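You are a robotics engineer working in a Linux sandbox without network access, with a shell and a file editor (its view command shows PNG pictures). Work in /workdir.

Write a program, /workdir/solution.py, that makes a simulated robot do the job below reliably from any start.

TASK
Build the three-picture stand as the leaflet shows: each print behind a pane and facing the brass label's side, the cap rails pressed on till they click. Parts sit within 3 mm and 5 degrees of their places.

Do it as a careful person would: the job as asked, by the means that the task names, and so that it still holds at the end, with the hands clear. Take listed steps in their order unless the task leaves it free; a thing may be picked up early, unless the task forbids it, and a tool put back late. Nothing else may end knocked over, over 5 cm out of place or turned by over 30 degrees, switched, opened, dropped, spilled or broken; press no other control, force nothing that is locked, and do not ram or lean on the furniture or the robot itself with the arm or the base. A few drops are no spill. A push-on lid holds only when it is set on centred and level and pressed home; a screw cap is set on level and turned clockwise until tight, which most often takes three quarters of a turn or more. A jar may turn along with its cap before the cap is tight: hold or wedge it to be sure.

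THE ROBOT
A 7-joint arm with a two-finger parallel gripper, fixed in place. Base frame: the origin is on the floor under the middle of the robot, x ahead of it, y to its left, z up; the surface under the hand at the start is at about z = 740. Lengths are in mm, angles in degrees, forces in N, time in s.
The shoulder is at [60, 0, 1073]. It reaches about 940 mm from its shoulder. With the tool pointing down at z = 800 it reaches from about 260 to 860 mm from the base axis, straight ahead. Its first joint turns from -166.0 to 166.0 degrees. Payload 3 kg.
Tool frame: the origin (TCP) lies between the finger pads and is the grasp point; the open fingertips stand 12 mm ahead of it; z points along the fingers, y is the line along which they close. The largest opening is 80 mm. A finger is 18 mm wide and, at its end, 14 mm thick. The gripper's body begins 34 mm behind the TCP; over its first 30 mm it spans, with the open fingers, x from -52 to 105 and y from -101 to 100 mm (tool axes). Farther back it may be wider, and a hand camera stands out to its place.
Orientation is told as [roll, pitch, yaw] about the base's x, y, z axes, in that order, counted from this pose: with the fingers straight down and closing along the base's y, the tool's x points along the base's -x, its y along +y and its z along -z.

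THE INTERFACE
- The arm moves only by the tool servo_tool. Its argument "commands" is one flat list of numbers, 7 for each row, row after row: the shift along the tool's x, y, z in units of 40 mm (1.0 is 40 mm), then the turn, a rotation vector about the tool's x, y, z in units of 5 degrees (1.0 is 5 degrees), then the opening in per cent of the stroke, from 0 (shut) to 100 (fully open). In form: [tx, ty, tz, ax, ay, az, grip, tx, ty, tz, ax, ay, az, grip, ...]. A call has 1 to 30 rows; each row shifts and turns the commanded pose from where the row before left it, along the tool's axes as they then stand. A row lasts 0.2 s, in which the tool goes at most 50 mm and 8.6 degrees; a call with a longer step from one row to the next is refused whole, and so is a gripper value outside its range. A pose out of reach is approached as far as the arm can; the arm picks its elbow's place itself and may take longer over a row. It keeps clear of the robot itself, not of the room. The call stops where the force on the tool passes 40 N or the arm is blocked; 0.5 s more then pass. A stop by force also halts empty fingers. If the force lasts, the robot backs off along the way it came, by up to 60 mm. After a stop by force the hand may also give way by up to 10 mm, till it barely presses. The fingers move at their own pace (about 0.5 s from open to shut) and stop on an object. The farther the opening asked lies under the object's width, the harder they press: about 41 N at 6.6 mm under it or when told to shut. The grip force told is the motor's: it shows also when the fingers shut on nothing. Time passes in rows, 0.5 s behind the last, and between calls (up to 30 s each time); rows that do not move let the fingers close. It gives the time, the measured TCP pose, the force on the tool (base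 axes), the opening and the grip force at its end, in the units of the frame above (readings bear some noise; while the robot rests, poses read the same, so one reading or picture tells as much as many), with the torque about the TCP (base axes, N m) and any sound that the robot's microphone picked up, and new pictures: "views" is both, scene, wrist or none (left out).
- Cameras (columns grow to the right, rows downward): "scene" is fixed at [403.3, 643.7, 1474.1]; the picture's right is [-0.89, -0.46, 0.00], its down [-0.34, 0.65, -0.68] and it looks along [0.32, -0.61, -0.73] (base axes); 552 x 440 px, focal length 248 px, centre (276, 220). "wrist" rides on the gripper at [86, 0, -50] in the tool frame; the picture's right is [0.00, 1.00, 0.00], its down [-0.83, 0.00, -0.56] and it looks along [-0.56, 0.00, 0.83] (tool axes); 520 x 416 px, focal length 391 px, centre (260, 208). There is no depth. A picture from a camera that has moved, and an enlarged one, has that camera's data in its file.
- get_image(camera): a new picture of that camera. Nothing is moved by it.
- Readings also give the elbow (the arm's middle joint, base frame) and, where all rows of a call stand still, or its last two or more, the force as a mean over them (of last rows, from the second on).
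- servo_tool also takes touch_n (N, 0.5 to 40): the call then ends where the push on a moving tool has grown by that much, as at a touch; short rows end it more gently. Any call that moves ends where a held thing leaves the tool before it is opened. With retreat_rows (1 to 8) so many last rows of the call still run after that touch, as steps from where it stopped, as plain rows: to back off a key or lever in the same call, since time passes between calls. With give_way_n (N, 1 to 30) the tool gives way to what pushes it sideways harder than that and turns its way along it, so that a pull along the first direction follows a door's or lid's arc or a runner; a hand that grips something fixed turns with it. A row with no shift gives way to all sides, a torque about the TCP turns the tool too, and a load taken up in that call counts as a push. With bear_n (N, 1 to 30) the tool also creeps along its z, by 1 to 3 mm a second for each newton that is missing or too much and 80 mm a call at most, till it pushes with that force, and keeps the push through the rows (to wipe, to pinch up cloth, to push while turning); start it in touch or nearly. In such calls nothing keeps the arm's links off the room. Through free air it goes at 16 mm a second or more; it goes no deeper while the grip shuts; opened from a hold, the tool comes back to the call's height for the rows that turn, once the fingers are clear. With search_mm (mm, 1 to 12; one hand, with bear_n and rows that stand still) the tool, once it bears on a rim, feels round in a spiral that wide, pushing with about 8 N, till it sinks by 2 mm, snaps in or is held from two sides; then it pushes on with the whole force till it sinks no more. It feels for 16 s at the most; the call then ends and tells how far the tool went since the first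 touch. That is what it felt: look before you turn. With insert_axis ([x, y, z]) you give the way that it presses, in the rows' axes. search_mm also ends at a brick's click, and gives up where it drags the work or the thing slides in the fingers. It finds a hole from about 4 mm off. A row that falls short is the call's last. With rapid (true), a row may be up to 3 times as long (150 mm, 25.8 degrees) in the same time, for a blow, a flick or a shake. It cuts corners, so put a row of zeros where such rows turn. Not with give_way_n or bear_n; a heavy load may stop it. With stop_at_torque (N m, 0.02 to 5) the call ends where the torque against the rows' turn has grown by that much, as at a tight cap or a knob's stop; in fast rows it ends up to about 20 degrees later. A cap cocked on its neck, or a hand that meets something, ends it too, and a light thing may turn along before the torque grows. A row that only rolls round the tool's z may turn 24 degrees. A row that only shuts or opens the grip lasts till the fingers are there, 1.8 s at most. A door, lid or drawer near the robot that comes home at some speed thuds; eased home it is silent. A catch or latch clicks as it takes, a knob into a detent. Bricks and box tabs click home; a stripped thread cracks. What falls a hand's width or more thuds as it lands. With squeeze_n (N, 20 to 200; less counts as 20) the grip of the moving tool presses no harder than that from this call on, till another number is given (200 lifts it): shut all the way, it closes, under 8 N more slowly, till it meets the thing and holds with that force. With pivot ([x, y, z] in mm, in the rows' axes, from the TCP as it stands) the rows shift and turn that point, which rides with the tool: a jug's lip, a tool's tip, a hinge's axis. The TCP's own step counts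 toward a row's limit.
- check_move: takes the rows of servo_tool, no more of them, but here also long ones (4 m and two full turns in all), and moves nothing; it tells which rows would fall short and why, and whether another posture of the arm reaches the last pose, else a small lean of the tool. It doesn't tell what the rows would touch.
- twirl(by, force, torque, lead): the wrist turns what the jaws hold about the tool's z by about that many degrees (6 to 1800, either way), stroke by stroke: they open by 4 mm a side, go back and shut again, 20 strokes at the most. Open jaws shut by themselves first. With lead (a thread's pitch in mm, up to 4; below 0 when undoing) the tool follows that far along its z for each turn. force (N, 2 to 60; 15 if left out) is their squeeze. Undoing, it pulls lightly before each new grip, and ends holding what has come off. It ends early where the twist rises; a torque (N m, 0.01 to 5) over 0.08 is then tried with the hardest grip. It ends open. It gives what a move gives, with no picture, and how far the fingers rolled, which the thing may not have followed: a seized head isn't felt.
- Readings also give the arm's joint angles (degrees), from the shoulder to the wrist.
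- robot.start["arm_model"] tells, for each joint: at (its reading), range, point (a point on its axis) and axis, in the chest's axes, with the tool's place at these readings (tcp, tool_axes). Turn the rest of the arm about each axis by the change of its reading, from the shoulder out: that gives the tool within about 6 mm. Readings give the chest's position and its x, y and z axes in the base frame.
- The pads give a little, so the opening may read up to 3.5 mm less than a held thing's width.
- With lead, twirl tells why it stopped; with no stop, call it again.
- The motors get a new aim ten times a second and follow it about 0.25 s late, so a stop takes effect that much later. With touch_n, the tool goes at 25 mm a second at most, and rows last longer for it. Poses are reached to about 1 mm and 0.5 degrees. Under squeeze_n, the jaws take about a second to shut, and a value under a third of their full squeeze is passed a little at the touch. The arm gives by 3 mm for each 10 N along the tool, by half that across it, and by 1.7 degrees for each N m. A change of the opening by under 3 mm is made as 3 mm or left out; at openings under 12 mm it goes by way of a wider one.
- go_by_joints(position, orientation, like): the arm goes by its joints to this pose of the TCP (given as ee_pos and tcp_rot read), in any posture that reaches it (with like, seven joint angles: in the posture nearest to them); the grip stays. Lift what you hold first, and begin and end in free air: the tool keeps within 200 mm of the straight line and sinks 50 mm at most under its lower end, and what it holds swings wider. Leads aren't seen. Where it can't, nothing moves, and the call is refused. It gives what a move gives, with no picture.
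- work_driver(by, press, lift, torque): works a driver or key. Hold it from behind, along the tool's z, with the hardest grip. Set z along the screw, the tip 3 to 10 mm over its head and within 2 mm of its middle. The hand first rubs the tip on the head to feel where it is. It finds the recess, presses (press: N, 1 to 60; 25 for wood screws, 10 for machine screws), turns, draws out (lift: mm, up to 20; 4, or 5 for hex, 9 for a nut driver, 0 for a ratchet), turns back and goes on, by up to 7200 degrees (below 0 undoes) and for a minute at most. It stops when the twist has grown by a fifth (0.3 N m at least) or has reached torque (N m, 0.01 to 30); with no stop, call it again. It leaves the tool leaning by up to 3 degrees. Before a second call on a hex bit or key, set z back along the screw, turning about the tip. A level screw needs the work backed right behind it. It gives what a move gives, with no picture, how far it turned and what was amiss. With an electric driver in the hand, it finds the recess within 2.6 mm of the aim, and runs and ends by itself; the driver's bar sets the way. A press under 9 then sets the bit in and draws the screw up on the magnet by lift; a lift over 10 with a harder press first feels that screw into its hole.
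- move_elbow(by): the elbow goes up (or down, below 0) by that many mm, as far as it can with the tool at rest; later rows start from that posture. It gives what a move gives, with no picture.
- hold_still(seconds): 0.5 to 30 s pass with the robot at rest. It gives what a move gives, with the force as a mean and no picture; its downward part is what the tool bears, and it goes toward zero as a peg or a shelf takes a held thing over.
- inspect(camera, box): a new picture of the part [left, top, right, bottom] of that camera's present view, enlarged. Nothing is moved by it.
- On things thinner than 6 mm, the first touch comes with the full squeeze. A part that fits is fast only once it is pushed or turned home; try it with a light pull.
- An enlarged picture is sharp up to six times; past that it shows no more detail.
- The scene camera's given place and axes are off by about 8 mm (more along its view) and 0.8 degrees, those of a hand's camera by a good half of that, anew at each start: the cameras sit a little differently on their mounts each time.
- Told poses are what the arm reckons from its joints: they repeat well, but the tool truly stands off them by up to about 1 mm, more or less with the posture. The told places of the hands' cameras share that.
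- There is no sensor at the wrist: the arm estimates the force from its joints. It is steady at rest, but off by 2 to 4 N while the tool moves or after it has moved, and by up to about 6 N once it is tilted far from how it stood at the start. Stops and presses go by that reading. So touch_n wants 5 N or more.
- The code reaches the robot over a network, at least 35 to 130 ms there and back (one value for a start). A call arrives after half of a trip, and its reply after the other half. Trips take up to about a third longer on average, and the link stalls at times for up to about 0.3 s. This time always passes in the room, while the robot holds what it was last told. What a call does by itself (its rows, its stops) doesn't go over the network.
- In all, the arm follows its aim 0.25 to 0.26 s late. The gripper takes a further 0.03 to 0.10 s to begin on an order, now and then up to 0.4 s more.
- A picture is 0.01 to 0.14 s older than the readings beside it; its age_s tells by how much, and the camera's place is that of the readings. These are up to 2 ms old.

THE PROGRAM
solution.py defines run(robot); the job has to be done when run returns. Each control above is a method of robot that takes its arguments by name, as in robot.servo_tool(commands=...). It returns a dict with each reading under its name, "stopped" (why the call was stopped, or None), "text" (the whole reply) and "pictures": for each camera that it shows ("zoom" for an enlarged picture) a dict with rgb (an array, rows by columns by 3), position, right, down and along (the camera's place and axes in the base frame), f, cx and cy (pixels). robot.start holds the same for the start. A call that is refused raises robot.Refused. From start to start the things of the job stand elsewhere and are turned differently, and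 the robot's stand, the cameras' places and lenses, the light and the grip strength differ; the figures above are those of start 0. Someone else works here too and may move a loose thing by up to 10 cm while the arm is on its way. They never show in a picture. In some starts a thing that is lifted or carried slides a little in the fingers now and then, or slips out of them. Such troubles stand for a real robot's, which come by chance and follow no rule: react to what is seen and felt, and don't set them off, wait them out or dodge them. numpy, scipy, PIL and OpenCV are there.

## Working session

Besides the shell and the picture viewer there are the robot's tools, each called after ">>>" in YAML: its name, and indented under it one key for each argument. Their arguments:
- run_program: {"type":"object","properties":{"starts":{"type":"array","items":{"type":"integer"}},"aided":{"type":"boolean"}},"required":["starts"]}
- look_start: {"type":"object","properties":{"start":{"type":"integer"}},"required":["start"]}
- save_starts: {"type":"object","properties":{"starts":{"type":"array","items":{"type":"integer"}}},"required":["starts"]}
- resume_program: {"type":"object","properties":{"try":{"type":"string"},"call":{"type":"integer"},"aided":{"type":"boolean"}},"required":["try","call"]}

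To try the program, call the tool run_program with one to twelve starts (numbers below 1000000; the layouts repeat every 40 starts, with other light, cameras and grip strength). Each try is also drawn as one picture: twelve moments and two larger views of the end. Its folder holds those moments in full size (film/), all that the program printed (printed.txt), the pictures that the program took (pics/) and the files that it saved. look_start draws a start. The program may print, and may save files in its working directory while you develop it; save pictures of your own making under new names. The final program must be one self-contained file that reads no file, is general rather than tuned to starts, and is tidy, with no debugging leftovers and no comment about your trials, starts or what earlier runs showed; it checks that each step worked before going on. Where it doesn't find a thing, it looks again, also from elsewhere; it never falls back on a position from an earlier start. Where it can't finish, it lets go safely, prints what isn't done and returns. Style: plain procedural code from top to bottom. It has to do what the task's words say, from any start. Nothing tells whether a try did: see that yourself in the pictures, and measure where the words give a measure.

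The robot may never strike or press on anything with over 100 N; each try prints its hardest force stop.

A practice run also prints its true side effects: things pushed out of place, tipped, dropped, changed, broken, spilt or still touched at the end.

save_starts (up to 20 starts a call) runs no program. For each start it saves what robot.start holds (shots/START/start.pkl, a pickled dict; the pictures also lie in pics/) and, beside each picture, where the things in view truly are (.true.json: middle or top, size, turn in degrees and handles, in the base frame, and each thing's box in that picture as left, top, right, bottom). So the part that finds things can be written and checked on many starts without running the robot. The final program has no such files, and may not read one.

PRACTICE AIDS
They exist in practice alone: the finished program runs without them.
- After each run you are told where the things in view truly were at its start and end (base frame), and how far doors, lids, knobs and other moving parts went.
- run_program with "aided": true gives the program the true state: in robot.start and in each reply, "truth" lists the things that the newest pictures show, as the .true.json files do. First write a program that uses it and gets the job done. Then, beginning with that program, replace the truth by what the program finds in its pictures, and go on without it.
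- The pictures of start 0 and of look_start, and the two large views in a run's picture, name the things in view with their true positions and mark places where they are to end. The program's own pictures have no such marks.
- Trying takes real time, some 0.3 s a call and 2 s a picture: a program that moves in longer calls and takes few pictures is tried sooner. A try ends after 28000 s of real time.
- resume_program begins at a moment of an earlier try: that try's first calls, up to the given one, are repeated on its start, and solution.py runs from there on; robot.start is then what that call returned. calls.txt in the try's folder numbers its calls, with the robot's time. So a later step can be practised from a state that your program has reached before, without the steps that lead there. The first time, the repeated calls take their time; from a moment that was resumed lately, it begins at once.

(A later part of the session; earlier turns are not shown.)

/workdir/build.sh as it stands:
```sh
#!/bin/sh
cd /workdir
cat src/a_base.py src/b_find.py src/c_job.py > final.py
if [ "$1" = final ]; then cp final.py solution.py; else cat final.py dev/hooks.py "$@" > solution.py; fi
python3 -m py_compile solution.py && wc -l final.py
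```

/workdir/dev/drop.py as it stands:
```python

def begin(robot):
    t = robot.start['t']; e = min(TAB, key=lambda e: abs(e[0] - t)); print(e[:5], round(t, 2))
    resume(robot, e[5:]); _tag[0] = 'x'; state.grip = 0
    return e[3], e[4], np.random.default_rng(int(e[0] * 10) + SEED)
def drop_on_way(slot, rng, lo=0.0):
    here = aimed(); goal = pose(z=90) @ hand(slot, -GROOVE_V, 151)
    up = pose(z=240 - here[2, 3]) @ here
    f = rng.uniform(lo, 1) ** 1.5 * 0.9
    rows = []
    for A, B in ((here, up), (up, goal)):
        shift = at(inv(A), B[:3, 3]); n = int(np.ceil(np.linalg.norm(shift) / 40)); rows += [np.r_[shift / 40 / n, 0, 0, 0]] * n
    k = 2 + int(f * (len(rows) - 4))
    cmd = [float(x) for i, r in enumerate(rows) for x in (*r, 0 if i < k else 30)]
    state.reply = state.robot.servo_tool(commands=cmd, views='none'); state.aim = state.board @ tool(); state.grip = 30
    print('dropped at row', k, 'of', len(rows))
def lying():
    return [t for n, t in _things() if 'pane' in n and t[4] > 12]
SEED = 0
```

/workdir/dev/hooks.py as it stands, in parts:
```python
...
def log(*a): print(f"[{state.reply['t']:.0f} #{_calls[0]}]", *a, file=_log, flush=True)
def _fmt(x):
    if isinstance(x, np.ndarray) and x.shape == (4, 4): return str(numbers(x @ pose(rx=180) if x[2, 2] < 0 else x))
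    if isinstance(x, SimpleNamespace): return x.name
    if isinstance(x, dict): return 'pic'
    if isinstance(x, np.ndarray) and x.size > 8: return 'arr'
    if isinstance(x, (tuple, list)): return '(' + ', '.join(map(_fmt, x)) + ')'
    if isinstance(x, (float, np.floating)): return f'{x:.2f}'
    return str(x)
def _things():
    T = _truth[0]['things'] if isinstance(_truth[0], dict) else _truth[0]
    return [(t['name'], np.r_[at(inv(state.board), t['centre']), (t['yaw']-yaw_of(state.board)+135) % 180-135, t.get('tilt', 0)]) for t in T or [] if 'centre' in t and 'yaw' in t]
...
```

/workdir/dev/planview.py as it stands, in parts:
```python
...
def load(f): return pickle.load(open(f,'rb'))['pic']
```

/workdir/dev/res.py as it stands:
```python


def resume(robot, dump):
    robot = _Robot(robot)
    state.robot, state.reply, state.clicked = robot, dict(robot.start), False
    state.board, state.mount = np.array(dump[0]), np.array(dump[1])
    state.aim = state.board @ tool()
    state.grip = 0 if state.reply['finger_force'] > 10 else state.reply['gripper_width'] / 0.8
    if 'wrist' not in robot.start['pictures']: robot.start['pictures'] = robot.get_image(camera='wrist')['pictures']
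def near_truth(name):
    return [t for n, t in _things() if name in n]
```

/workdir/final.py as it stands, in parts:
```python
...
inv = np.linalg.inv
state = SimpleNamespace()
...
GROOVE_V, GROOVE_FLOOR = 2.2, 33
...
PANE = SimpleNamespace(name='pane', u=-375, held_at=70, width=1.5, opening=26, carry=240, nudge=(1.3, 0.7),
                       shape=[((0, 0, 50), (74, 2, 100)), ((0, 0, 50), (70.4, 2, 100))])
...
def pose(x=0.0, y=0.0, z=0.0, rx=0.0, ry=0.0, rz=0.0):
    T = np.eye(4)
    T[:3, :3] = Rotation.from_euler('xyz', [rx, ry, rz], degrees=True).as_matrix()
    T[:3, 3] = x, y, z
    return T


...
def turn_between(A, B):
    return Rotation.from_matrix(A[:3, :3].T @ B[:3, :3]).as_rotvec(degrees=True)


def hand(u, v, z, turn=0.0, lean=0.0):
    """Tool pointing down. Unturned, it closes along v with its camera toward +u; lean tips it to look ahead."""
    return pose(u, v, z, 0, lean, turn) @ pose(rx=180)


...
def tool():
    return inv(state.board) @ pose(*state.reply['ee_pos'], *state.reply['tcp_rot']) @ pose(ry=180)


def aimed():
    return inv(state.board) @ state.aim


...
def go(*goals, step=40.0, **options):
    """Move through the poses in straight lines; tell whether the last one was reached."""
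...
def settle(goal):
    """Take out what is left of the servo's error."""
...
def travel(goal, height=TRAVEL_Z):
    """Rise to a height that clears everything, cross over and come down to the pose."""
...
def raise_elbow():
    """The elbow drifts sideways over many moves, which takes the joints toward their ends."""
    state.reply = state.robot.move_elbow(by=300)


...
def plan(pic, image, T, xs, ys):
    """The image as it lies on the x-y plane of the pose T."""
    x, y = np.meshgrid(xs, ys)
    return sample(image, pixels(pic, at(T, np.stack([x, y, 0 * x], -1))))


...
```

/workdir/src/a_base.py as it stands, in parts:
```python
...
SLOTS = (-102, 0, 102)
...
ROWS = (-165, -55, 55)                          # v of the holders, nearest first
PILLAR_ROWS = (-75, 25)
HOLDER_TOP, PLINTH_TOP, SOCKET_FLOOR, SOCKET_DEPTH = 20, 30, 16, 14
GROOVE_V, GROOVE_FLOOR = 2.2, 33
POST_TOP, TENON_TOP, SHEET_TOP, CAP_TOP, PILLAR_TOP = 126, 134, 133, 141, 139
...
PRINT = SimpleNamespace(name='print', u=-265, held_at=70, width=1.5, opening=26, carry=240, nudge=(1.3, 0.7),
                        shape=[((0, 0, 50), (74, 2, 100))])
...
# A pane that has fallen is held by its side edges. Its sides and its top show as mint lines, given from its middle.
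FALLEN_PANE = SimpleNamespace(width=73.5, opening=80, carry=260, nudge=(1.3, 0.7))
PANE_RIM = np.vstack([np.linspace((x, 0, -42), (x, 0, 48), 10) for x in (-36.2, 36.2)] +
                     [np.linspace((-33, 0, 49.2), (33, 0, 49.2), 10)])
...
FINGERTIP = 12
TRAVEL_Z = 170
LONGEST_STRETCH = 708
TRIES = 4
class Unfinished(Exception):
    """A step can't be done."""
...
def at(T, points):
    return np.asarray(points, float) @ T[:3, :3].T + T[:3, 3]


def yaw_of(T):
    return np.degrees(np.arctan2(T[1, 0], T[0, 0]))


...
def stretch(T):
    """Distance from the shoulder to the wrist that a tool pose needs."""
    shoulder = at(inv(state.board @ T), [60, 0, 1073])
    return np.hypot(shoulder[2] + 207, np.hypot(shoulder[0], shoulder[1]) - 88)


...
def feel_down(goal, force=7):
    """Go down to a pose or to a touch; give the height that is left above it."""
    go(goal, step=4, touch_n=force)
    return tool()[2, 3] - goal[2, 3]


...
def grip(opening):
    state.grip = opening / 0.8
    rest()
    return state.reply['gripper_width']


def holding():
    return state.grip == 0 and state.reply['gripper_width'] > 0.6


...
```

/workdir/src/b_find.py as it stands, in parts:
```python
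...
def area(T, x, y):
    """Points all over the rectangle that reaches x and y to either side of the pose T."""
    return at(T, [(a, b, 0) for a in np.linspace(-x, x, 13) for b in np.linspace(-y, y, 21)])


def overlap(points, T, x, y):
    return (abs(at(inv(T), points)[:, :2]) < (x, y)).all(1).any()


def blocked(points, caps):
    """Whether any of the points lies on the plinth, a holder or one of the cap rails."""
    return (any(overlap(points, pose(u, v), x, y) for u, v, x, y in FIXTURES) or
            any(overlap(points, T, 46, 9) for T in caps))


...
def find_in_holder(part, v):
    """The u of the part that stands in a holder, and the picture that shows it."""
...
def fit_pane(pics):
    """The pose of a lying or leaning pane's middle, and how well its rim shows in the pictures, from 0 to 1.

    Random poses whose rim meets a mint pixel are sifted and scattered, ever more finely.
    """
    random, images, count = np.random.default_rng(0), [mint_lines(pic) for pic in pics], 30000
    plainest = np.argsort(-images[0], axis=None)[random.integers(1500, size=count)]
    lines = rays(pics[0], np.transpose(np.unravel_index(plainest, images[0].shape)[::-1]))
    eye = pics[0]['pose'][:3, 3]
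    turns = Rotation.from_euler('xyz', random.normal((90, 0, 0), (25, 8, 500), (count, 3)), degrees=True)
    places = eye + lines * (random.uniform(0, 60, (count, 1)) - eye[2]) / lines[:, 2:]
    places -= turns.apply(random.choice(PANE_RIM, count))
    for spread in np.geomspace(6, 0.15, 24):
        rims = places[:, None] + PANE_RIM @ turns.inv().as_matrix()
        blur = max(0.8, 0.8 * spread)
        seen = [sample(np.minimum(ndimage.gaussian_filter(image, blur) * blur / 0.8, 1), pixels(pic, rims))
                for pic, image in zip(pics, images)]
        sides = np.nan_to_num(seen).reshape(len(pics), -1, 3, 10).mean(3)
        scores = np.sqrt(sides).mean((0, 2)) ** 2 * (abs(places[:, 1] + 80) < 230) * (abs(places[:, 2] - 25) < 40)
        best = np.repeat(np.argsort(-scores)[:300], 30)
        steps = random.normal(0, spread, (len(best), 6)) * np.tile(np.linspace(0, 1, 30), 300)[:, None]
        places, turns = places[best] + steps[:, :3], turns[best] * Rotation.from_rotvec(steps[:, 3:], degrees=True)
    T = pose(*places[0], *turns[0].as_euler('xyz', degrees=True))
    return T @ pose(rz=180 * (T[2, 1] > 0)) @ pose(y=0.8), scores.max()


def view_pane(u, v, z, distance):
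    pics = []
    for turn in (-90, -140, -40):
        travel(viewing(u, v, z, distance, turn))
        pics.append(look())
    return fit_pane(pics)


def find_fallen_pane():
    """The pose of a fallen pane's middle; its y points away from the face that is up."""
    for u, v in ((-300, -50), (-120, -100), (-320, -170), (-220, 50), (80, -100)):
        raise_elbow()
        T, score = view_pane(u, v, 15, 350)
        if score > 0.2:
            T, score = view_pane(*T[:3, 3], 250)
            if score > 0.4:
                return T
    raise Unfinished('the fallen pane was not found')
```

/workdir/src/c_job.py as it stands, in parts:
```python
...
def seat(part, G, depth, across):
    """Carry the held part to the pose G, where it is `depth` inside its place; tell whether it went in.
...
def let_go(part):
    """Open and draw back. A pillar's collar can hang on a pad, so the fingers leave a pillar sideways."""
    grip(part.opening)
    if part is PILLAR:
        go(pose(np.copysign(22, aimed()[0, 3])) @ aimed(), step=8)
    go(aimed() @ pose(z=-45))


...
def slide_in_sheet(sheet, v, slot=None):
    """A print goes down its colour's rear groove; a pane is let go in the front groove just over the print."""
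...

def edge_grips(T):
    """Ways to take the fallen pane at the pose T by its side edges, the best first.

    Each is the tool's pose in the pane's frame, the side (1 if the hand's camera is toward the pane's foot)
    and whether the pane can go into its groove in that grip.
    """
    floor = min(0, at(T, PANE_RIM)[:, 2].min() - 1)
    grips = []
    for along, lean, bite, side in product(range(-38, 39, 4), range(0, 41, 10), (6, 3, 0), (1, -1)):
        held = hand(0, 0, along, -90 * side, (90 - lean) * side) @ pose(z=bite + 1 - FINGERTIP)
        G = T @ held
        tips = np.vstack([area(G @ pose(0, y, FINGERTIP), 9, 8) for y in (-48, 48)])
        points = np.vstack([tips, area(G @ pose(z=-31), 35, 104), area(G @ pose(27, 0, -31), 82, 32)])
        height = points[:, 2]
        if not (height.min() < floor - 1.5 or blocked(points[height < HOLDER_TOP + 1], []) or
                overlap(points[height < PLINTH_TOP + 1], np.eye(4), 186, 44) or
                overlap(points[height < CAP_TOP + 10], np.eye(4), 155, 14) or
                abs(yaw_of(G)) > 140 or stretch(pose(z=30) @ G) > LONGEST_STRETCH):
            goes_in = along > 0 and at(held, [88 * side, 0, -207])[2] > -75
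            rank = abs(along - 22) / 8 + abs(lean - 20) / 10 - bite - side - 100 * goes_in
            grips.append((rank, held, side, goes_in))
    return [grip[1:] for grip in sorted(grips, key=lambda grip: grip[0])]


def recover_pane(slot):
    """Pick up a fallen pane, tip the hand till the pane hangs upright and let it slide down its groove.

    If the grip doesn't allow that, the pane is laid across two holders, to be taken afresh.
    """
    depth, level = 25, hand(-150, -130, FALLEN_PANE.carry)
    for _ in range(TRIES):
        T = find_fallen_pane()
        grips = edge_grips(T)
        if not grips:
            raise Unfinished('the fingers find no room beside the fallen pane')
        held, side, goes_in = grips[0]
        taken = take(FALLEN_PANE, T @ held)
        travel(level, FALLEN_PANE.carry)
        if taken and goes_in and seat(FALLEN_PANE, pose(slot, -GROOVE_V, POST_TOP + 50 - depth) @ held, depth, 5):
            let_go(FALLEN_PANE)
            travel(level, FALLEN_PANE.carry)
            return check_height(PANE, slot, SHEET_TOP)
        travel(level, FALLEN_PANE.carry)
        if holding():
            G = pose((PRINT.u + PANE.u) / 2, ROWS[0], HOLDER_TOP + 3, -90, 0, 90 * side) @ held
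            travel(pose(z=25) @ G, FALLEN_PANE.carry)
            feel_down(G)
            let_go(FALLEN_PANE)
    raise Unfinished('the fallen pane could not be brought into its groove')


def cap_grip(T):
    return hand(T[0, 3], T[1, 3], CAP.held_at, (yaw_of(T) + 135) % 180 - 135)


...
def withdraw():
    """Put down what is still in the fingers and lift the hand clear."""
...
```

>>> resume_program:
  try: "061_start146"
  call: 161
  aided: true

```text
start 146: the program ran to its end; ended at 469 s after 142 calls; force stops 0; side effects: none; picture: runs/075_start146/film.png
truly, at the start (base frame, mm): grooved gilt frame middle [613.0, 358.0, 808.0], turned -45.0 degrees; red flower print middle [161.0, 656.0, 799.0], turned -45.0 degrees; acrylic pane middle [161.0, 812.0, 799.0], turned -45.0 degrees; grooved gilt frame middle [535.0, 281.0, 808.0], turned -45.0 degrees; blue flower print middle [84.0, 579.0, 799.0], turned -45.0 degrees; acrylic pane middle [84.0, 734.0, 799.0], turned -45.0 degrees; grooved gilt frame middle [458.0, 203.0, 808.0], turned -45.0 degrees; yellow flower print middle [239.0, 734.0, 799.0], turned -45.0 degrees; acrylic pane middle [6.0, 656.0, 799.0], turned -45.0 degrees; brass pillar middle [670.0, 260.0, 810.0], turned -45.0 degrees; brass pillar middle [599.0, 189.0, 810.0], turned -45.0 degrees; cap rail middle [196.0, 493.0, 756.0], turned -41.0 degrees; cap rail middle [284.0, 404.0, 756.0], turned -48.0 degrees; cap rail middle [373.0, 316.0, 756.0], turned -43.0 degrees; mantel job board middle [348.0, 468.0, 754.0], turned -45.0 degrees; walnut plinth middle [387.0, 507.0, 764.0], turned -45.0 degrees
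truly, at the end (base frame, mm): grooved gilt frame middle [315.0, 579.0, 824.0], turned -45.0 degrees; red flower print middle [316.0, 581.0, 832.0], turned -45.0 degrees; acrylic pane middle [458.0, 433.0, 832.0], turned -45.0 degrees; grooved gilt frame middle [387.0, 507.0, 824.0], turned -45.0 degrees; blue flower print middle [389.0, 509.0, 832.0], turned -45.0 degrees; acrylic pane middle [386.0, 506.0, 832.0], turned -45.0 degrees; grooved gilt frame middle [459.0, 435.0, 824.0], turned -45.0 degrees; yellow flower print middle [460.0, 437.0, 832.0], turned -45.0 degrees; acrylic pane middle [313.0, 578.0, 832.0], turned -45.0 degrees; brass pillar middle [670.0, 260.0, 810.0], turned -45.0 degrees; brass pillar middle [599.0, 189.0, 810.0], turned -45.0 degrees; cap rail middle [196.0, 493.0, 756.0], turned -41.0 degrees; cap rail middle [284.0, 404.0, 756.0], turned -48.0 degrees; cap rail middle [373.0, 316.0, 756.0], turned -43.0 degrees; mantel job board middle [348.0, 468.0, 754.0], turned -45.0 degrees; walnut plinth middle [387.0, 507.0, 764.0], turned -45.0 degrees
(245.3, '061_start146', 161, -165, -102) 245.3
dropped at row 7 of 12
RECOVERED
fit [-255.   -36.4   17.7] foot -90 yaw 0.0 tilt 110.0 roll -0.1 0.86 [array([-254.8,  -37. ,   17.7,   -0.1,  110. ])]
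fit [-254.9  -37.    18. ] foot -90 yaw -0.1 tilt 109.7 roll -0.1 0.95 [array([-254.8,  -37. ,   17.7,   -0.1,  110. ])]
24 grips [-254.9  -71.1   35.5   -0.1  -19.7  -90. ] held [  0.  -5. -38.] (1, False)
take True w 72.8 in hand [(array([-38.7,  -0.8,   4.6]), array([ -0.1, 110. ]))]
fit [-321.1 -164.8   21.3] foot -0 yaw -90.3 tilt 90.7 roll 0.6 0.91 [array([-320.8, -164.8,   20.7,  -90.1,   90. ])]
fit [-321.4 -165.    21.2] foot -0 yaw -90.2 tilt 90.0 roll 0.4 0.94 [array([-320.8, -164.8,   20.7,  -90.1,   90. ])]
257 grips [-345.1 -164.9   25.9    0.4  -20.    -0.3] held [ 0.  -4.7 23.7] (1, np.True_)
take True w 72.8 in hand [(array([21.2, -0.2, 12.6]), array([-90.1,  90. ]))]
lowered -2.8 [array([-102. ,   -1.9,  147.7,   -0.1,    1. ])] J [-4.2, 61.2, 74.6, 133.8, -155.4, 69.0, 115.7]
```

View /workdir/runs/075_start146/film.png

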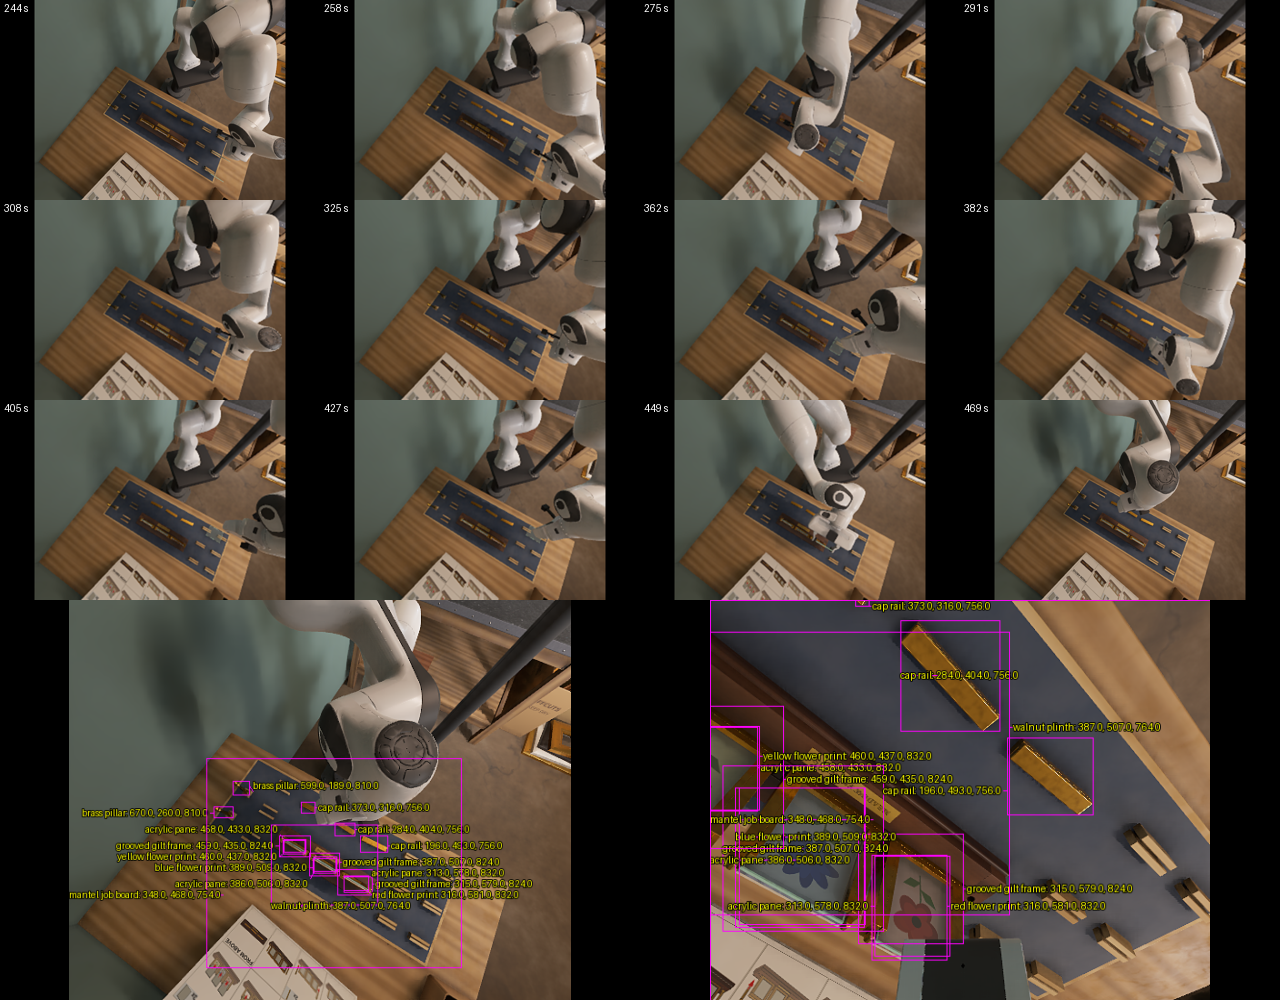

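```bash
cd /workdir && tail -22 runs/075_start146/log.txt | cut -c1-190; ls runs/075_start146 runs/075_start146/film | tr '\n' ' '
```

```text
[308 #41]    lower [-375.  -165.    77.8   -0.    15.     0. ] 65 -> 28.86 tool [-375.1 -164.7  106.7    0.1   14.7   -0.2] F [ 0.6 -1.   0.9] w 0.8
[310 #43]    lower [-375.  -170.    77.8   -0.    15.     0. ] 48.86 -> 48.46 tool [-375.4 -169.5  126.3    0.1   14.8   -0.2] F [ 0.9 -0.9  0. ] w 0.8
[313 #45]    lower [-375.  -165.    77.8   -0.    15.     0. ] 52.46 -> 28.56 tool [-375.2 -165.   106.4    0.1   14.8   -0.2] F [ 2.3 -0.3  0.4] w 0.8
[313 #45]    seat pane [-375.  -165.    77.8   -0.    15.     0. ] 20 5 -> True 
[316 #48]    bring_nearer pane -375.31 55 -> True 
[322 #52]    match_edges [-375. -165.    0.    0.    0.    0.] -> ([-371.7 -165.2    0.     0.     0.     0.1], 0.57) d003 truth acrylic pane [-371.7 -164.7   49.7   -0.1    0. ]
[331 #57]    take pane [-371.7 -165.    70.    -0.     0.     0. ] -> True tool [-370.9 -164.8   94.6    0.2   -0.3   -0.2] F [ 0.6 -0.1 -1.6] w 1.2
[343 #62]    lower [102.   -2.2 151.   -0.    0.    0. ] 90.00 -> -3.42 tool [102.5  -2.  147.6   0.2  -0.3  -0.2] F [ 1.  -0.7 -1.2] w 1.2
[343 #62]    seat pane [102.   -2.2 151.   -0.    0.    0. ] 45.00 2 -> True 
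[349 #67]    feel_down [102.   0. 147.  -0.   0.  -0.] 12 -> -0.52 tool [102.1  -0.1 146.5   0.2  -0.3  -0.2] F [-0.1 -0.9 -0.6] w 0.0
[350 #68]    check_height pane 102 133 -> None 
[350 #68]    slide_in_sheet pane 55 102 -> None 
[363 #78]    fit [-255.   -36.4   17.7] foot -90 yaw 0.0 tilt 110.0 roll -0.1 0.86 [array([-254.8,  -37. ,   17.7,   -0.1,  110. ])]
[376 #87]    fit [-254.9  -37.    18. ] foot -90 yaw -0.1 tilt 109.7 roll -0.1 0.95 [array([-254.8,  -37. ,   17.7,   -0.1,  110. ])]
[388 #94]    take fallen [-254.9  -71.1   35.5   -0.1  -19.7  -90. ] -> True tool [-254.7  -71.    60.3   -0.3  -20.   -89.8] F [ 1.3 -2.3 -1.8] w 72.8
[414 #111]    fit [-321.1 -164.8   21.3] foot -0 yaw -90.3 tilt 90.7 roll 0.6 0.91 [array([-320.8, -164.8,   20.7,  -90.1,   90. ])]
[426 #120]    fit [-321.4 -165.    21.2] foot -0 yaw -90.2 tilt 90.0 roll 0.4 0.94 [array([-320.8, -164.8,   20.7,  -90.1,   90. ])]
[436 #124]    take fallen [-345.1 -164.9   25.9    0.4  -20.    -0.3] -> True tool [-345.  -164.9   51.4    0.1  -19.8   -0.3] F [-0.4 -0.4 -1.6] w 72.8
[454 #133]    lower [-102.    -6.9  174.7    0.    70.   -90. ] 70 -> -2.83 tool [-101.9   -6.9  171.9   -0.5   69.6  -90.4] F [1.6 0.9 0.2] w 72.8
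[454 #134]    seat fallen [-102.    -6.9  174.7    0.    70.   -90. ] 25 5 -> True 
[466 #140]    feel_down [-102.    0.  147.   -0.    0.   -0.] 12 -> -0.22 tool [-102.7   -0.3  146.8   -0.2    0.     0.1] F [ 0.4 -1.6  0.2] w 0.0
[467 #141]    check_height pane -102 133 -> None 
runs/075_start146: calls.txt d001_sheet.pkl d002_sheet.pkl d003_sheet.pkl d004_sheet.pkl d005_sheet.pkl d006_sheet.pkl d007_sheet.pkl d008_sheet.pkl d009_sheet.pkl d010_sheet.pkl d011_sheet.pkl d012_sheet.pkl d013_sheet.pkl d014_sheet.pkl d015_sheet.pkl film film.png log.txt pics printed.txt solution.py  runs/075_start146/film: 00_244s.png 01_258s.png 02_275s.png 03_291s.png 04_308s.png 05_325s.png 06_362s.png 07_382s.png 08_405s.png 09_427s.png 10_449s.png 11_469s.png 
```

```bash
cd /workdir && cp dev/y.py dev/rec.py && cat > dev/y.py <<'E'

def run(robot):
    v, slot, rng = begin(robot)
    seat(PANE, hand(slot, -GROOVE_V, 151), 45, 2); let_go(PANE)
    level = hand(-150, -130, 260); state.grip = 100
    for lean, side, slot in product((0, 20), (1, -1), (-102, 102)):
        travel(level, 260); raise_elbow()
        held = hand(0, 0, 22, -90 * side, (90 - lean) * side) @ pose(z=-5)
        G = pose(slot, -GROOVE_V, 151) @ held
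        a = travel(pose(z=70) @ G, 260); b = go(G); settle(G)
        print(lean, side, slot, a, b, _fmt(inv(G) @ tool() @ pose(rx=0)) if 0 else np.r_[(tool() - G)[:3, 3], turn_between(tool(), G)], 'J', np.round(state.reply['joint angles']), 'elbow', np.round(state.reply['elbow']), end=' ')
        go(pose(z=30) @ aimed() @ pose(z=-45)); c = travel(level, 260)
        print(c, np.round(state.reply['joint angles']))
    print(*_notes[:10], sep='\n')
E
./build.sh dev/res.py dev/tab.py dev/drop.py dev/y.py
```

```text
922 final.py
```

>>> resume_program:
  try: "061_start145"
  call: 195
  aided: true

```text
start 145: the program ran to its end; ended at 447 s after 82 calls; force stops 0; side effects: none; picture: runs/076_start145/film.png
truly, at the start (base frame, mm): grooved gilt frame middle [613.0, 288.0, 808.0], turned -45.0 degrees; red flower print middle [161.0, 586.0, 799.0], turned -45.0 degrees; acrylic pane middle [161.0, 741.0, 799.0], turned -45.0 degrees; grooved gilt frame middle [535.0, 210.0, 808.0], turned -45.0 degrees; blue flower print middle [84.0, 508.0, 799.0], turned -45.0 degrees; acrylic pane middle [84.0, 664.0, 799.0], turned -45.0 degrees; grooved gilt frame middle [457.0, 132.0, 808.0], turned -45.0 degrees; yellow flower print middle [239.0, 664.0, 799.0], turned -45.0 degrees; acrylic pane middle [6.0, 586.0, 799.0], turned -45.0 degrees; brass pillar middle [670.0, 189.0, 810.0], turned -45.0 degrees; brass pillar middle [599.0, 118.0, 810.0], turned -45.0 degrees; cap rail middle [196.0, 422.0, 756.0], turned -41.0 degrees; cap rail middle [284.0, 334.0, 756.0], turned -48.0 degrees; cap rail middle [383.0, 252.0, 756.0], turned -16.0 degrees; mantel job board middle [348.0, 397.0, 754.0], turned -45.0 degrees; walnut plinth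 middle [387.0, 436.0, 764.0], turned -45.0 degrees
truly, at the end (base frame, mm): grooved gilt frame middle [315.0, 509.0, 824.0], turned -45.0 degrees; red flower print middle [317.0, 511.0, 832.0], turned -45.0 degrees; grooved gilt frame middle [387.0, 437.0, 824.0], turned -45.0 degrees; blue flower print middle [389.0, 438.0, 832.0], turned -45.0 degrees; acrylic pane middle [385.0, 435.0, 832.0], turned -45.0 degrees; grooved gilt frame middle [459.0, 365.0, 824.0], turned -45.0 degrees; acrylic pane middle [313.0, 507.0, 832.0], turned -45.0 degrees; cap rail middle [196.0, 422.0, 756.0], turned -41.0 degrees; cap rail middle [284.0, 334.0, 756.0], turned -48.0 degrees; cap rail middle [383.0, 252.0, 756.0], turned -16.0 degrees; mantel job board middle [348.0, 397.0, 754.0], turned -45.0 degrees; walnut plinth middle [387.0, 436.0, 764.0], turned -45.0 degrees
(310.6, '061_start145', 195, 55, 102) 310.6
0 1 -102 True True [ -6.7 -15.2  69.2   5.6  -8.9   7.4] J [ 156.  -48.  -92.  151. -164.   67.  119.] elbow [ 310.  -22. 1282.] True [161. -35. -72. 120. -31.  86. -39.]
0 1 102 True True [-11.5  10.8 123.9   5.9 -10.    7.2] J [ 122.  -99.  -92.  147. -164.   42.   62.] elbow [ 296. -220. 1022.] True [158. -29. -70. 115. -25.  89. -44.]
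0 -1 -102 True True [-0.2  0.3 -0.3 -0.1  0.3 -0. ] J [ 129.   30.  -54.  143. -144.   61.    9.] elbow [ -16.  198. 1322.] True [148. -27. -71. 136. -30.  57. -38.]
0 -1 102 True True [-0.4 -0.1 -0.1  0.2  0.2  0.2] J [ 126.   53.  -69.  151. -163.   69.   44.] elbow [ -35.  263. 1241.] True [ 142.   60.  -78.  160. -164.   65.   54.]
20 1 -102 True True [ 203.3  -45.4   37.1   30.9    0.3 -177.1] J [ 142.   60.  -78.  160. -164.   65.   54.] elbow [-112.  238. 1217.] False [136.  81. -48. 150. -89.  82.  -4.]
20 1 102 True True [ 2.   1.6 25.4  0.2 -2.   0.1] J [ 120.  -98. -102.  148. -164.   49.   68.] elbow [ 287. -227. 1010.] True [158. -50. -73. 131. -48.  76. -26.]
20 -1 -102 True True [ 0.2  0.4  0.3 -0.2  0.3  0.1] J [  92.   12.  -24.  139. -149.   41.  -12.] elbow [  89.  138. 1368.] True [101. -10. -27. 138.  -6.  51. -57.]
20 -1 102 True True [ 1.6  0.9 23.8 -0.5  1.9  0.2] J [ 120.  -98. -102.  148. -164.   48. -112.] elbow [ 287. -227. 1012.] True [164. -65. -72. 130. -58.  87. -19.]
t336 x ['out of reach, approached as far as the arm can: row 15 (row ']
t336 x ['out of reach, approached as far as the arm can: row 1 (row 1']
t337 x ['out of reach, approached as far as the arm can: row 1 (row 1']
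t338 x ['out of reach, approached as far as the arm can: row 1 (row 1']
t339 x ['out of reach, approached as far as the arm can: row 1 (row 1']
t339 x ['out of reach, approached as far as the arm can: row 1 (row 1']
t353 x ['out of reach, approached as far as the arm can: row 2 (row 2']
t354 x ['out of reach, approached as far as the arm can: row 1 (row 1']
t354 x ['out of reach, approached as far as the arm can: row 1 (row 1']
t355 x ['out of reach, approached as far as the arm can: row 1 (row 1']
```

>>> resume_program:
  try: "061_start144"
  call: 194
  aided: true

```text
start 144: the program ran to its end; ended at 455 s after 80 calls; force stops 0; side effects: none; picture: runs/077_start144/film.png
truly, at the start (base frame, mm): grooved gilt frame middle [719.0, 394.0, 808.0], turned -45.0 degrees; red flower print middle [268.0, 692.0, 799.0], turned -45.0 degrees; acrylic pane middle [268.0, 847.0, 799.0], turned -45.0 degrees; grooved gilt frame middle [641.0, 316.0, 808.0], turned -45.0 degrees; blue flower print middle [190.0, 614.0, 799.0], turned -45.0 degrees; acrylic pane middle [190.0, 770.0, 799.0], turned -45.0 degrees; grooved gilt frame middle [564.0, 238.0, 808.0], turned -45.0 degrees; yellow flower print middle [345.0, 770.0, 799.0], turned -45.0 degrees; acrylic pane middle [112.0, 692.0, 799.0], turned -45.0 degrees; brass pillar middle [776.0, 295.0, 810.0], turned -45.0 degrees; brass pillar middle [705.0, 224.0, 810.0], turned -45.0 degrees; cap rail middle [302.0, 528.0, 756.0], turned -41.0 degrees; cap rail middle [390.0, 460.0, 756.0], turned -178.0 degrees; cap rail middle [462.0, 360.0, 756.0], turned -14.0 degrees
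truly, at the end (base frame, mm): grooved gilt frame middle [421.0, 615.0, 824.0], turned -45.0 degrees; red flower print middle [423.0, 616.0, 832.0], turned -45.0 degrees; acrylic pane middle [268.0, 847.0, 799.0], turned -45.0 degrees; grooved gilt frame middle [493.0, 543.0, 824.0], turned -45.0 degrees; blue flower print middle [494.0, 545.0, 832.0], turned -45.0 degrees; acrylic pane middle [419.0, 613.0, 832.0], turned -45.0 degrees; brass pillar middle [776.0, 295.0, 810.0], turned -45.0 degrees; brass pillar middle [705.0, 224.0, 810.0], turned -45.0 degrees; cap rail middle [302.0, 528.0, 756.0], turned -41.0 degrees; cap rail middle [390.0, 460.0, 756.0], turned -178.0 degrees; cap rail middle [462.0, 360.0, 756.0], turned -14.0 degrees; mantel job board middle [454.0, 503.0, 754.0], turned -45.0 degrees; walnut plinth middle [493.0, 542.0, 764.0], turned -45.0 degrees
(313.6, '061_start144', 194, -55, 0) 313.6
0 1 -102 True True [ -8.5 -15.5  61.4   5.9 -10.6   8.4] J [  -2.   48.   69.  121. -164.   51.  119.] elbow [ 319.   65. 1261.] True [ 13.  47.  82.  87. -45.  99. -46.]
0 1 102 True True [ -9.5   7.4  88.1   6.3 -11.    8.4] J [ 103.   35.  -63.  120.  164.   42. -146.] elbow [  83.  224. 1310.] True [114.  26. -55.  91.  16.  87. -85.]
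0 -1 -102 True True [ 0.2  0.2 -0.2 -0.2 -0.  -0. ] J [  87.   35.  -24.  117. -154.   57.   -0.] elbow [ 106.  240. 1289.] True [ 78.  13. -12. 111.   3.  56. -70.]
0 -1 102 True True [-39.9 -22.6  17.1   8.    7.8  -7.8] J [ 102.   36.  -53.  124. -164.   43.   26.] elbow [  78.  235. 1299.] True [ 14.  39.  70.  91. -26.  77. -41.]
20 1 -102 True True [-12.7   2.   15.9  -2.3  -2.7  -3.2] J [117.  64. -65. 119.  -4. -33.  66.] elbow [  -9.  301. 1178.] True [ 15.  27.  60. 103. -22.  66. -49.]
20 1 102 True True [ 0.4  0.7  2.2  0.3 -1.2 -0.1] J [ -35.   99.   81.  119. -164.   42.   71.] elbow [ 361. -111. 1013.] True [  0.  54.  86. 105. -55.  79. -35.]
20 -1 -102 True True [-0.  -0.1 -0.2 -0.   0.2  0.2] J [  43.   30.   19.  112. -150.   36.  -29.] elbow [ 206.  174. 1307.] True [ 38.  16.  31. 110. -10.  57. -61.]
20 -1 102 True True [ 0.3  0.7  2.  -0.4  1.  -0. ] J [ -35.   98.   81.  118. -164.   42. -109.] elbow [ 362. -111. 1015.] True [  3.  82. 103. 103. -78. 101. -27.]
t335 x ['out of reach, approached as far as the arm can: row 14 (row ']
t336 x ['out of reach, approached as far as the arm can: row 1 (row 1']
t336 x ['out of reach, approached as far as the arm can: row 1 (row 1']
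t337 x ['out of reach, approached as far as the arm can: row 1 (row 1']
t338 x ['out of reach, approached as far as the arm can: row 1 (row 1']
t339 x ['out of reach, approached as far as the arm can: row 1 (row 1']
t355 x ['out of reach, approached as far as the arm can: row 1 (row 1']
t356 x ['out of reach, approached as far as the arm can: row 1 (row 1']
t356 x ['out of reach, approached as far as the arm can: row 1 (row 1']
t357 x ['out of reach, approached as far as the arm can: row 1 (row 1']
```

```bash
cd /workdir && python3 - <<'E'
import sys,pickle,glob
from final import *
out=[]
for f,(u,v) in ((sorted(glob.glob('runs/068_*/d0*.pkl'))[3],(-375,-55)),(sorted(glob.glob('runs/068_*/d0*.pkl'))[3],(-265,-55)),(sorted(glob.glob('runs/067_*/d0*.pkl'))[3],(-265,-55))):
    pic=pickle.load(open(f,'rb'))['pic']
    view=plan(pic,np.float32(pic['rgb']),pose(u,v,20),np.arange(-40,40,1/6),np.arange(30,-30,-1/6))
    view=np.ascontiguousarray(np.uint8(np.nan_to_num(view))[...,::-1])
    for k in range(-25,26,5): cv2.line(view,(0,180-6*k),(25 if k%10 else 50,180-6*k),(0,0,255),1)
    for k in range(-35,36,5): cv2.line(view,(240+6*k,0),(240+6*k,15 if k%10 else 30),(0,0,255),1)
    out.append(view)
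cv2.imwrite('/tmp/m.png',np.hstack(out))
E
```

```text
(no output)
```

View /tmp/m.png

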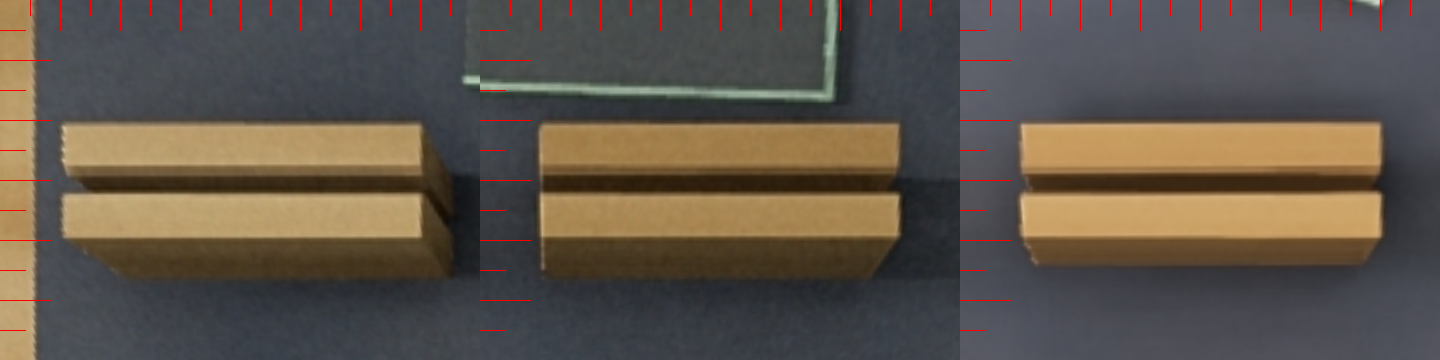

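```bash
cd /workdir && python3 - <<'E'
def sub(path, old, new):
    s=open(path).read(); assert s.count(old)==1,(path,old,s.count(old)); open(path,'w').write(s.replace(old,new))
A,B,C='src/a_base.py','src/b_find.py','src/c_job.py'
s=open(C).read()
i,j=s.index('def edge_grips'),s.index('def cap_grip')
s=s[:i]+'''def edge_grip(T):
    """How to take the fallen pane at the pose T by its side edges with the gripper clear of all else.

    Gives how far from its foot it is held, how far the fingertips reach past it, the side (1 if the hand's
    camera is toward the foot, else -1) and the tool's pose in the frame of that foot.
    """
    floor = min(0, at(T, PANE_RIM)[:, 2].min() - 1)
    grips = []
    for length, bite, side, lean in product(range(12, 89, 4), (6, 3, 0), (1, -1), range(-20, 41, 10)):
        held = hand(0, 0, length, -90 * side, (90 - lean) * side) @ pose(z=bite + 1 - FINGERTIP)
        G = T @ held
        points = np.vstack([area(G @ pose(0, y, FINGERTIP), 9, 8) for y in (-48, 48)] +
                           [area(G @ pose(z=-31), 34, 102), area(G @ pose(27, 0, -31), 81, 31)])
        height = points[:, 2]
        if not (height.min() < floor - 1.5 or blocked(points[height < HOLDER_TOP + 1], []) or
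                overlap(points[height < PLINTH_TOP + 1], np.eye(4), 186, 44) or
                overlap(points[height < CAP_TOP + 10], np.eye(4), 152, 14) or
                G[2, 2] > -0.85 or abs(yaw_of(G)) > 140 or stretch(pose(z=30) @ G) > LONGEST_STRETCH):
            grips.append((abs(length - 80) / 8 + abs(lean) / 10 - 2 * bite - side, length, bite, side, held))
    if not grips:
        raise Unfinished('the fingers find no room beside the fallen pane')
    return min(grips, key=lambda grip: grip[0])[1:]


def stand_up_pane(length, held):
    """Set the held pane's foot against the near holder's side and swing the hand over it, so that the pane
    turns upright in the fingers. Then stand it in that holder; tell whether it went in."""
    foot = pose(PANE.u, ROWS[0] + HOLDER_SIDE + 1, HOLDER_TOP / 2)
    start = foot @ pose(rx=-50) @ held
    between = np.linalg.norm(held[:3, 3] - (0, 0, length))
    upright = hand(0, 0, length + between, yaw_of(start))
    tipped = turn_between(upright, start)
    way = []
    for part in np.linspace(1, 0, 11):
        G = pose(*at(foot @ pose(rx=-50 * part), [0, 0, length])) @ hand(0, 0, 0, yaw_of(start))
        way.append(G @ pose(rx=tipped[0] * part, ry=tipped[1] * part) @ pose(z=-between))
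    travel(pose(0, 6, 30) @ start, FALLEN_PANE.carry)
    return (go(pose(y=6) @ start, *way, step=4, touch_n=20) and
            seat(FALLEN_PANE, pose(PANE.u, ROWS[0]) @ upright, HOLDER_TOP, 7))


def recover_pane():
    """Bring a fallen pane back into the near holder. It is first laid across two holders if the grip is poor."""
    for _ in range(TRIES):
        T = find_fallen_pane()
        length, bite, side, held = edge_grip(T)
        taken = take(FALLEN_PANE, T @ held)
        travel(hand(-250, -130, TRAVEL_Z + 60))
        if taken and length > 70 and bite > 3:
            stood = stand_up_pane(length, held)
            if stood:
                return let_go(FALLEN_PANE)
            raise Unfinished('the fallen pane does not go into the near holder')
        elif holding():
            G = pose((PRINT.u + PANE.u) / 2 + 50 * side, ROWS[0], HOLDER_TOP + 3, -90, 0, 90 * side) @ held
            travel(pose(z=25) @ G)
            feel_down(G)
            let_go(FALLEN_PANE)
    raise Unfinished('the fallen pane could not be picked up')


'''+s[j:]
s=s.replace('''            recover_pane(slot)
''','''            recover_pane()
            slide_in_sheet(PANE, ROWS[0], slot)
''')
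open(C,'w').write(s)
sub(A,"HOLDER_TOP, PLINTH_TOP, SOCKET_FLOOR, SOCKET_DEPTH = 20, 30, 16, 14","HOLDER_TOP, HOLDER_SIDE, PLINTH_TOP, SOCKET_FLOOR, SOCKET_DEPTH = 20, 9.5, 30, 16, 14")
sub(A,"carry=260, nudge=(1.3, 0.7))\nPANE_RIM","carry=230, nudge=(2.0, 1.2))\nPANE_RIM")
sub(B,"@ pose(y=0.8), scores.max()","@ pose(0, 0.8, -50), scores.max()")
sub(B,"T, score = view_pane(*T[:3, 3], 250)","T, score = view_pane(*at(T, [0, 0, 50]), 250)")
sub(C,"at(T, PANE_RIM)[:, 2].min() - 1","at(T @ pose(z=50), PANE_RIM)[:, 2].min() - 1")
E
cat > dev/rec.py <<'E'

def desc(T):
    T = T @ pose(z=50)
    return f'{T[:3, 3]} foot {np.degrees(np.arctan2(-T[1, 2], -T[0, 2])):.0f} yaw {(yaw_of(T)+135)%180-135:.1f} tilt {np.degrees(np.arccos(T[2, 2])):.1f} roll {np.degrees(np.arcsin(T[2, 0])):.1f}'
_fit = fit_pane
def fit_pane(pics):
    T, s = _fit(pics); _notes.append(f'fit {desc(T)} {s:.2f} {[t for t in lying()[:1]]}'); log(_notes[-1]); return T, s
_eg = edge_grip
def edge_grip(T):
    g = _eg(T); _notes.append(f'grip {g[:3]} {_fmt(T @ g[3])}'); log(_notes[-1]); return g
def nearest():
    state.robot.get_image(camera='wrist'); P = [t for n, t in _things() if 'pane' in n]
    return min(P, key=lambda t: np.linalg.norm(t[:3] - tool()[:3, 3])) if P else None
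_take = take
def take(part, G):
    r = _take(part, G)
    if part is FALLEN_PANE: _notes.append(f"take {r} w {state.reply['gripper_width']} tool {_fmt(tool())} pane {nearest()}")
    return r
_seat = seat
def seat(part, *a):
    if part is FALLEN_PANE: _notes.append(f"pivoted tool {_fmt(tool())} F {state.board[:3, :3].T @ state.reply['wrist_force']} pane {nearest()} J {np.round(state.reply['joint angles'])}")
    return _seat(part, *a)
_lower = lower
def lower(G, start):
    r = _lower(G, start)
    if state.reply['gripper_width'] > 50 and start > 60: _notes.append(f"lowered {r:.1f} tool {_fmt(tool())} pane {nearest()}")
    return r
FALLEN_PANE.name = 'fallen'
def finish(v, slot):
    try:
        for w, s in zip(ROWS, SLOTS):
            if s > slot: slide_in_sheet(PANE, w, s)
        _notes.clear()
        try: find_in_holder(PANE, min(v, -55) if v < 0 else -165); print('IN HOLDER'); return
        except Missing: pass
        recover_pane(); slide_in_sheet(PANE, ROWS[0], slot); print('RECOVERED')
    except Unfinished as e: print('FAILED', e)
    withdraw()
    print(*_notes[:24], sep='\n')
def run(robot):
    v, slot, rng = begin(robot)
    drop_on_way(slot, rng, LO)
    finish(v, slot)
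LO = 0.0
E
./build.sh dev/res.py dev/tab.py dev/drop.py dev/rec.py
```

```text
933 final.py
```

>>> resume_program:
  try: "061_start146"
  call: 161
  aided: true

```text
start 146: the program ran to its end; ended at 453 s after 131 calls; force stops 0; side effects: none; picture: runs/078_start146/film.png
truly, at the start (base frame, mm): grooved gilt frame middle [613.0, 358.0, 808.0], turned -45.0 degrees; red flower print middle [161.0, 656.0, 799.0], turned -45.0 degrees; acrylic pane middle [161.0, 812.0, 799.0], turned -45.0 degrees; grooved gilt frame middle [535.0, 281.0, 808.0], turned -45.0 degrees; blue flower print middle [84.0, 579.0, 799.0], turned -45.0 degrees; acrylic pane middle [84.0, 734.0, 799.0], turned -45.0 degrees; grooved gilt frame middle [458.0, 203.0, 808.0], turned -45.0 degrees; yellow flower print middle [239.0, 734.0, 799.0], turned -45.0 degrees; acrylic pane middle [6.0, 656.0, 799.0], turned -45.0 degrees; brass pillar middle [670.0, 260.0, 810.0], turned -45.0 degrees; brass pillar middle [599.0, 189.0, 810.0], turned -45.0 degrees; cap rail middle [196.0, 493.0, 756.0], turned -41.0 degrees; cap rail middle [284.0, 404.0, 756.0], turned -48.0 degrees; cap rail middle [373.0, 316.0, 756.0], turned -43.0 degrees; mantel job board middle [348.0, 468.0, 754.0], turned -45.0 degrees; walnut plinth middle [387.0, 507.0, 764.0], turned -45.0 degrees
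truly, at the end (base frame, mm): grooved gilt frame middle [315.0, 579.0, 824.0], turned -45.0 degrees; red flower print middle [316.0, 581.0, 832.0], turned -45.0 degrees; acrylic pane middle [457.0, 433.0, 832.0], turned -45.0 degrees; grooved gilt frame middle [387.0, 507.0, 824.0], turned -45.0 degrees; blue flower print middle [389.0, 509.0, 832.0], turned -45.0 degrees; acrylic pane middle [386.0, 505.0, 832.0], turned -45.0 degrees; grooved gilt frame middle [459.0, 435.0, 824.0], turned -45.0 degrees; yellow flower print middle [460.0, 437.0, 832.0], turned -45.0 degrees; acrylic pane middle [313.0, 578.0, 832.0], turned -45.0 degrees; brass pillar middle [670.0, 260.0, 810.0], turned -45.0 degrees; brass pillar middle [599.0, 189.0, 810.0], turned -45.0 degrees; cap rail middle [196.0, 493.0, 756.0], turned -41.0 degrees; cap rail middle [284.0, 404.0, 756.0], turned -48.0 degrees; cap rail middle [373.0, 316.0, 756.0], turned -43.0 degrees; mantel job board middle [348.0, 468.0, 754.0], turned -45.0 degrees; walnut plinth middle [387.0, 507.0, 764.0], turned -45.0 degrees
(245.3, '061_start146', 161, -165, -102) 245.3
dropped at row 7 of 12
RECOVERED
fit [-255.2  -36.3   17.8] foot -90 yaw 0.0 tilt 110.2 roll -0.0 0.85 [array([-254.8,  -37. ,   17.7,   -0.1,  110. ])]
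fit [-255.   -36.6   17.9] foot -90 yaw -0.1 tilt 110.1 roll -0.3 0.93 [array([-254.8,  -37. ,   17.7,   -0.1,  110. ])]
grip (72, 6, 1) [-255.   -14.2   15.    -0.3  -20.1  -90. ]
take True w 72.8 tool [-254.8  -15.    38.9   -0.1  -20.   -90.2] pane [-254.8  -37.    42.7   -0.1  110. ]
pivoted tool [-374.9 -151.8   87.2   -0.2    0.9  -90.4] F [0.8 4.9 2. ] pane [-375.2 -149.8   58.7    0.9    5. ] J [ 84.  38.  12. 100. -12.  42.  57.]
lowered 1.2 tool [-376.1 -165.1   78.2   -0.1    0.2  -90.9] pane [-375.9 -161.9   50.7   -0.1    4. ]
```

>>> resume_program:
  try: "061_start145"
  call: 195
  aided: true

```text
start 145: the program ran to its end; ended at 357 s after 32 calls; force stops 0; side effects: none; picture: runs/079_start145/film.png
truly, at the start (base frame, mm): grooved gilt frame middle [613.0, 288.0, 808.0], turned -45.0 degrees; red flower print middle [161.0, 586.0, 799.0], turned -45.0 degrees; acrylic pane middle [161.0, 741.0, 799.0], turned -45.0 degrees; grooved gilt frame middle [535.0, 210.0, 808.0], turned -45.0 degrees; blue flower print middle [84.0, 508.0, 799.0], turned -45.0 degrees; acrylic pane middle [84.0, 664.0, 799.0], turned -45.0 degrees; grooved gilt frame middle [457.0, 132.0, 808.0], turned -45.0 degrees; yellow flower print middle [239.0, 664.0, 799.0], turned -45.0 degrees; acrylic pane middle [6.0, 586.0, 799.0], turned -45.0 degrees; brass pillar middle [670.0, 189.0, 810.0], turned -45.0 degrees; brass pillar middle [599.0, 118.0, 810.0], turned -45.0 degrees; cap rail middle [196.0, 422.0, 756.0], turned -41.0 degrees; cap rail middle [284.0, 334.0, 756.0], turned -48.0 degrees; cap rail middle [383.0, 252.0, 756.0], turned -16.0 degrees; mantel job board middle [348.0, 397.0, 754.0], turned -45.0 degrees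; walnut plinth middle [387.0, 436.0, 764.0], turned -45.0 degrees
truly, at the end (base frame, mm): grooved gilt frame middle [315.0, 509.0, 824.0], turned -45.0 degrees; red flower print middle [317.0, 511.0, 832.0], turned -45.0 degrees; acrylic pane middle [225.0, 677.0, 786.0], turned -135.0 degrees; grooved gilt frame middle [387.0, 437.0, 824.0], turned -45.0 degrees; blue flower print middle [389.0, 438.0, 832.0], turned -45.0 degrees; acrylic pane middle [385.0, 435.0, 832.0], turned -45.0 degrees; grooved gilt frame middle [459.0, 365.0, 824.0], turned -45.0 degrees; yellow flower print middle [461.0, 366.0, 832.0], turned -45.0 degrees; acrylic pane middle [313.0, 507.0, 832.0], turned -45.0 degrees; brass pillar middle [670.0, 189.0, 810.0], turned -45.0 degrees; brass pillar middle [599.0, 118.0, 810.0], turned -45.0 degrees; cap rail middle [196.0, 422.0, 756.0], turned -41.0 degrees; cap rail middle [284.0, 334.0, 756.0], turned -48.0 degrees; cap rail middle [383.0, 252.0, 756.0], turned -16.0 degrees; mantel job board middle [348.0, 397.0, 754.0], turned -45.0 degrees; walnut plinth middle [387.0, 436.0, 764.0], turned -45.0 degrees
(310.6, '061_start145', 195, 55, 102) 310.6
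dropped at row 3 of 17
FAILED the fingers find no room beside the fallen pane
fit [-267.7   86.4   44.1] foot 74 yaw -8.6 tilt 46.5 roll -8.2 0.59 [array([-284.8,   54.9,   35.8,  -89.9,   90. ])]
fit [-267.4   73.1   26.4] foot 74 yaw -2.2 tilt 19.6 roll -4.8 0.70 [array([-284.8,   54.9,   35.8,  -89.9,   90. ])]
```

```bash
cd /workdir && cat > dev/cyc.py <<'E'

def run(robot):
    v, slot, rng = begin(robot)
    try:
        for k in range(6):
            if k:
                u, _ = find_in_holder(PANE, ROWS[0]); take(PANE, hand(u, ROWS[0], 70))
            w = rng.choice([-165, -110, -55, -20]); s = rng.choice(SLOTS)
            go(hand(-375, -165, 140), hand(-375, w, 140), hand(-375, w, 110))
            drop_on_way(s, rng, 0.35)
            _notes.clear()
            try: find_in_holder(PANE, ROWS[0]); print('IN HOLDER'); continue
            except Missing: pass
            recover_pane(); print('RECOVERED'); print(*[n for n in _notes if not n.startswith('fit') or ' 0.' not in n[-70:] or 1][1:14], sep='\n')
        _notes.clear(); slide_in_sheet(PANE, ROWS[0], slot)
    except Unfinished as e: print('FAILED', e); print(*_notes[:20], sep='\n')
    withdraw(); _notes.clear()
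E
./build.sh dev/res.py dev/tab.py dev/drop.py dev/rec.py dev/cyc.py
```

```text
933 final.py
```

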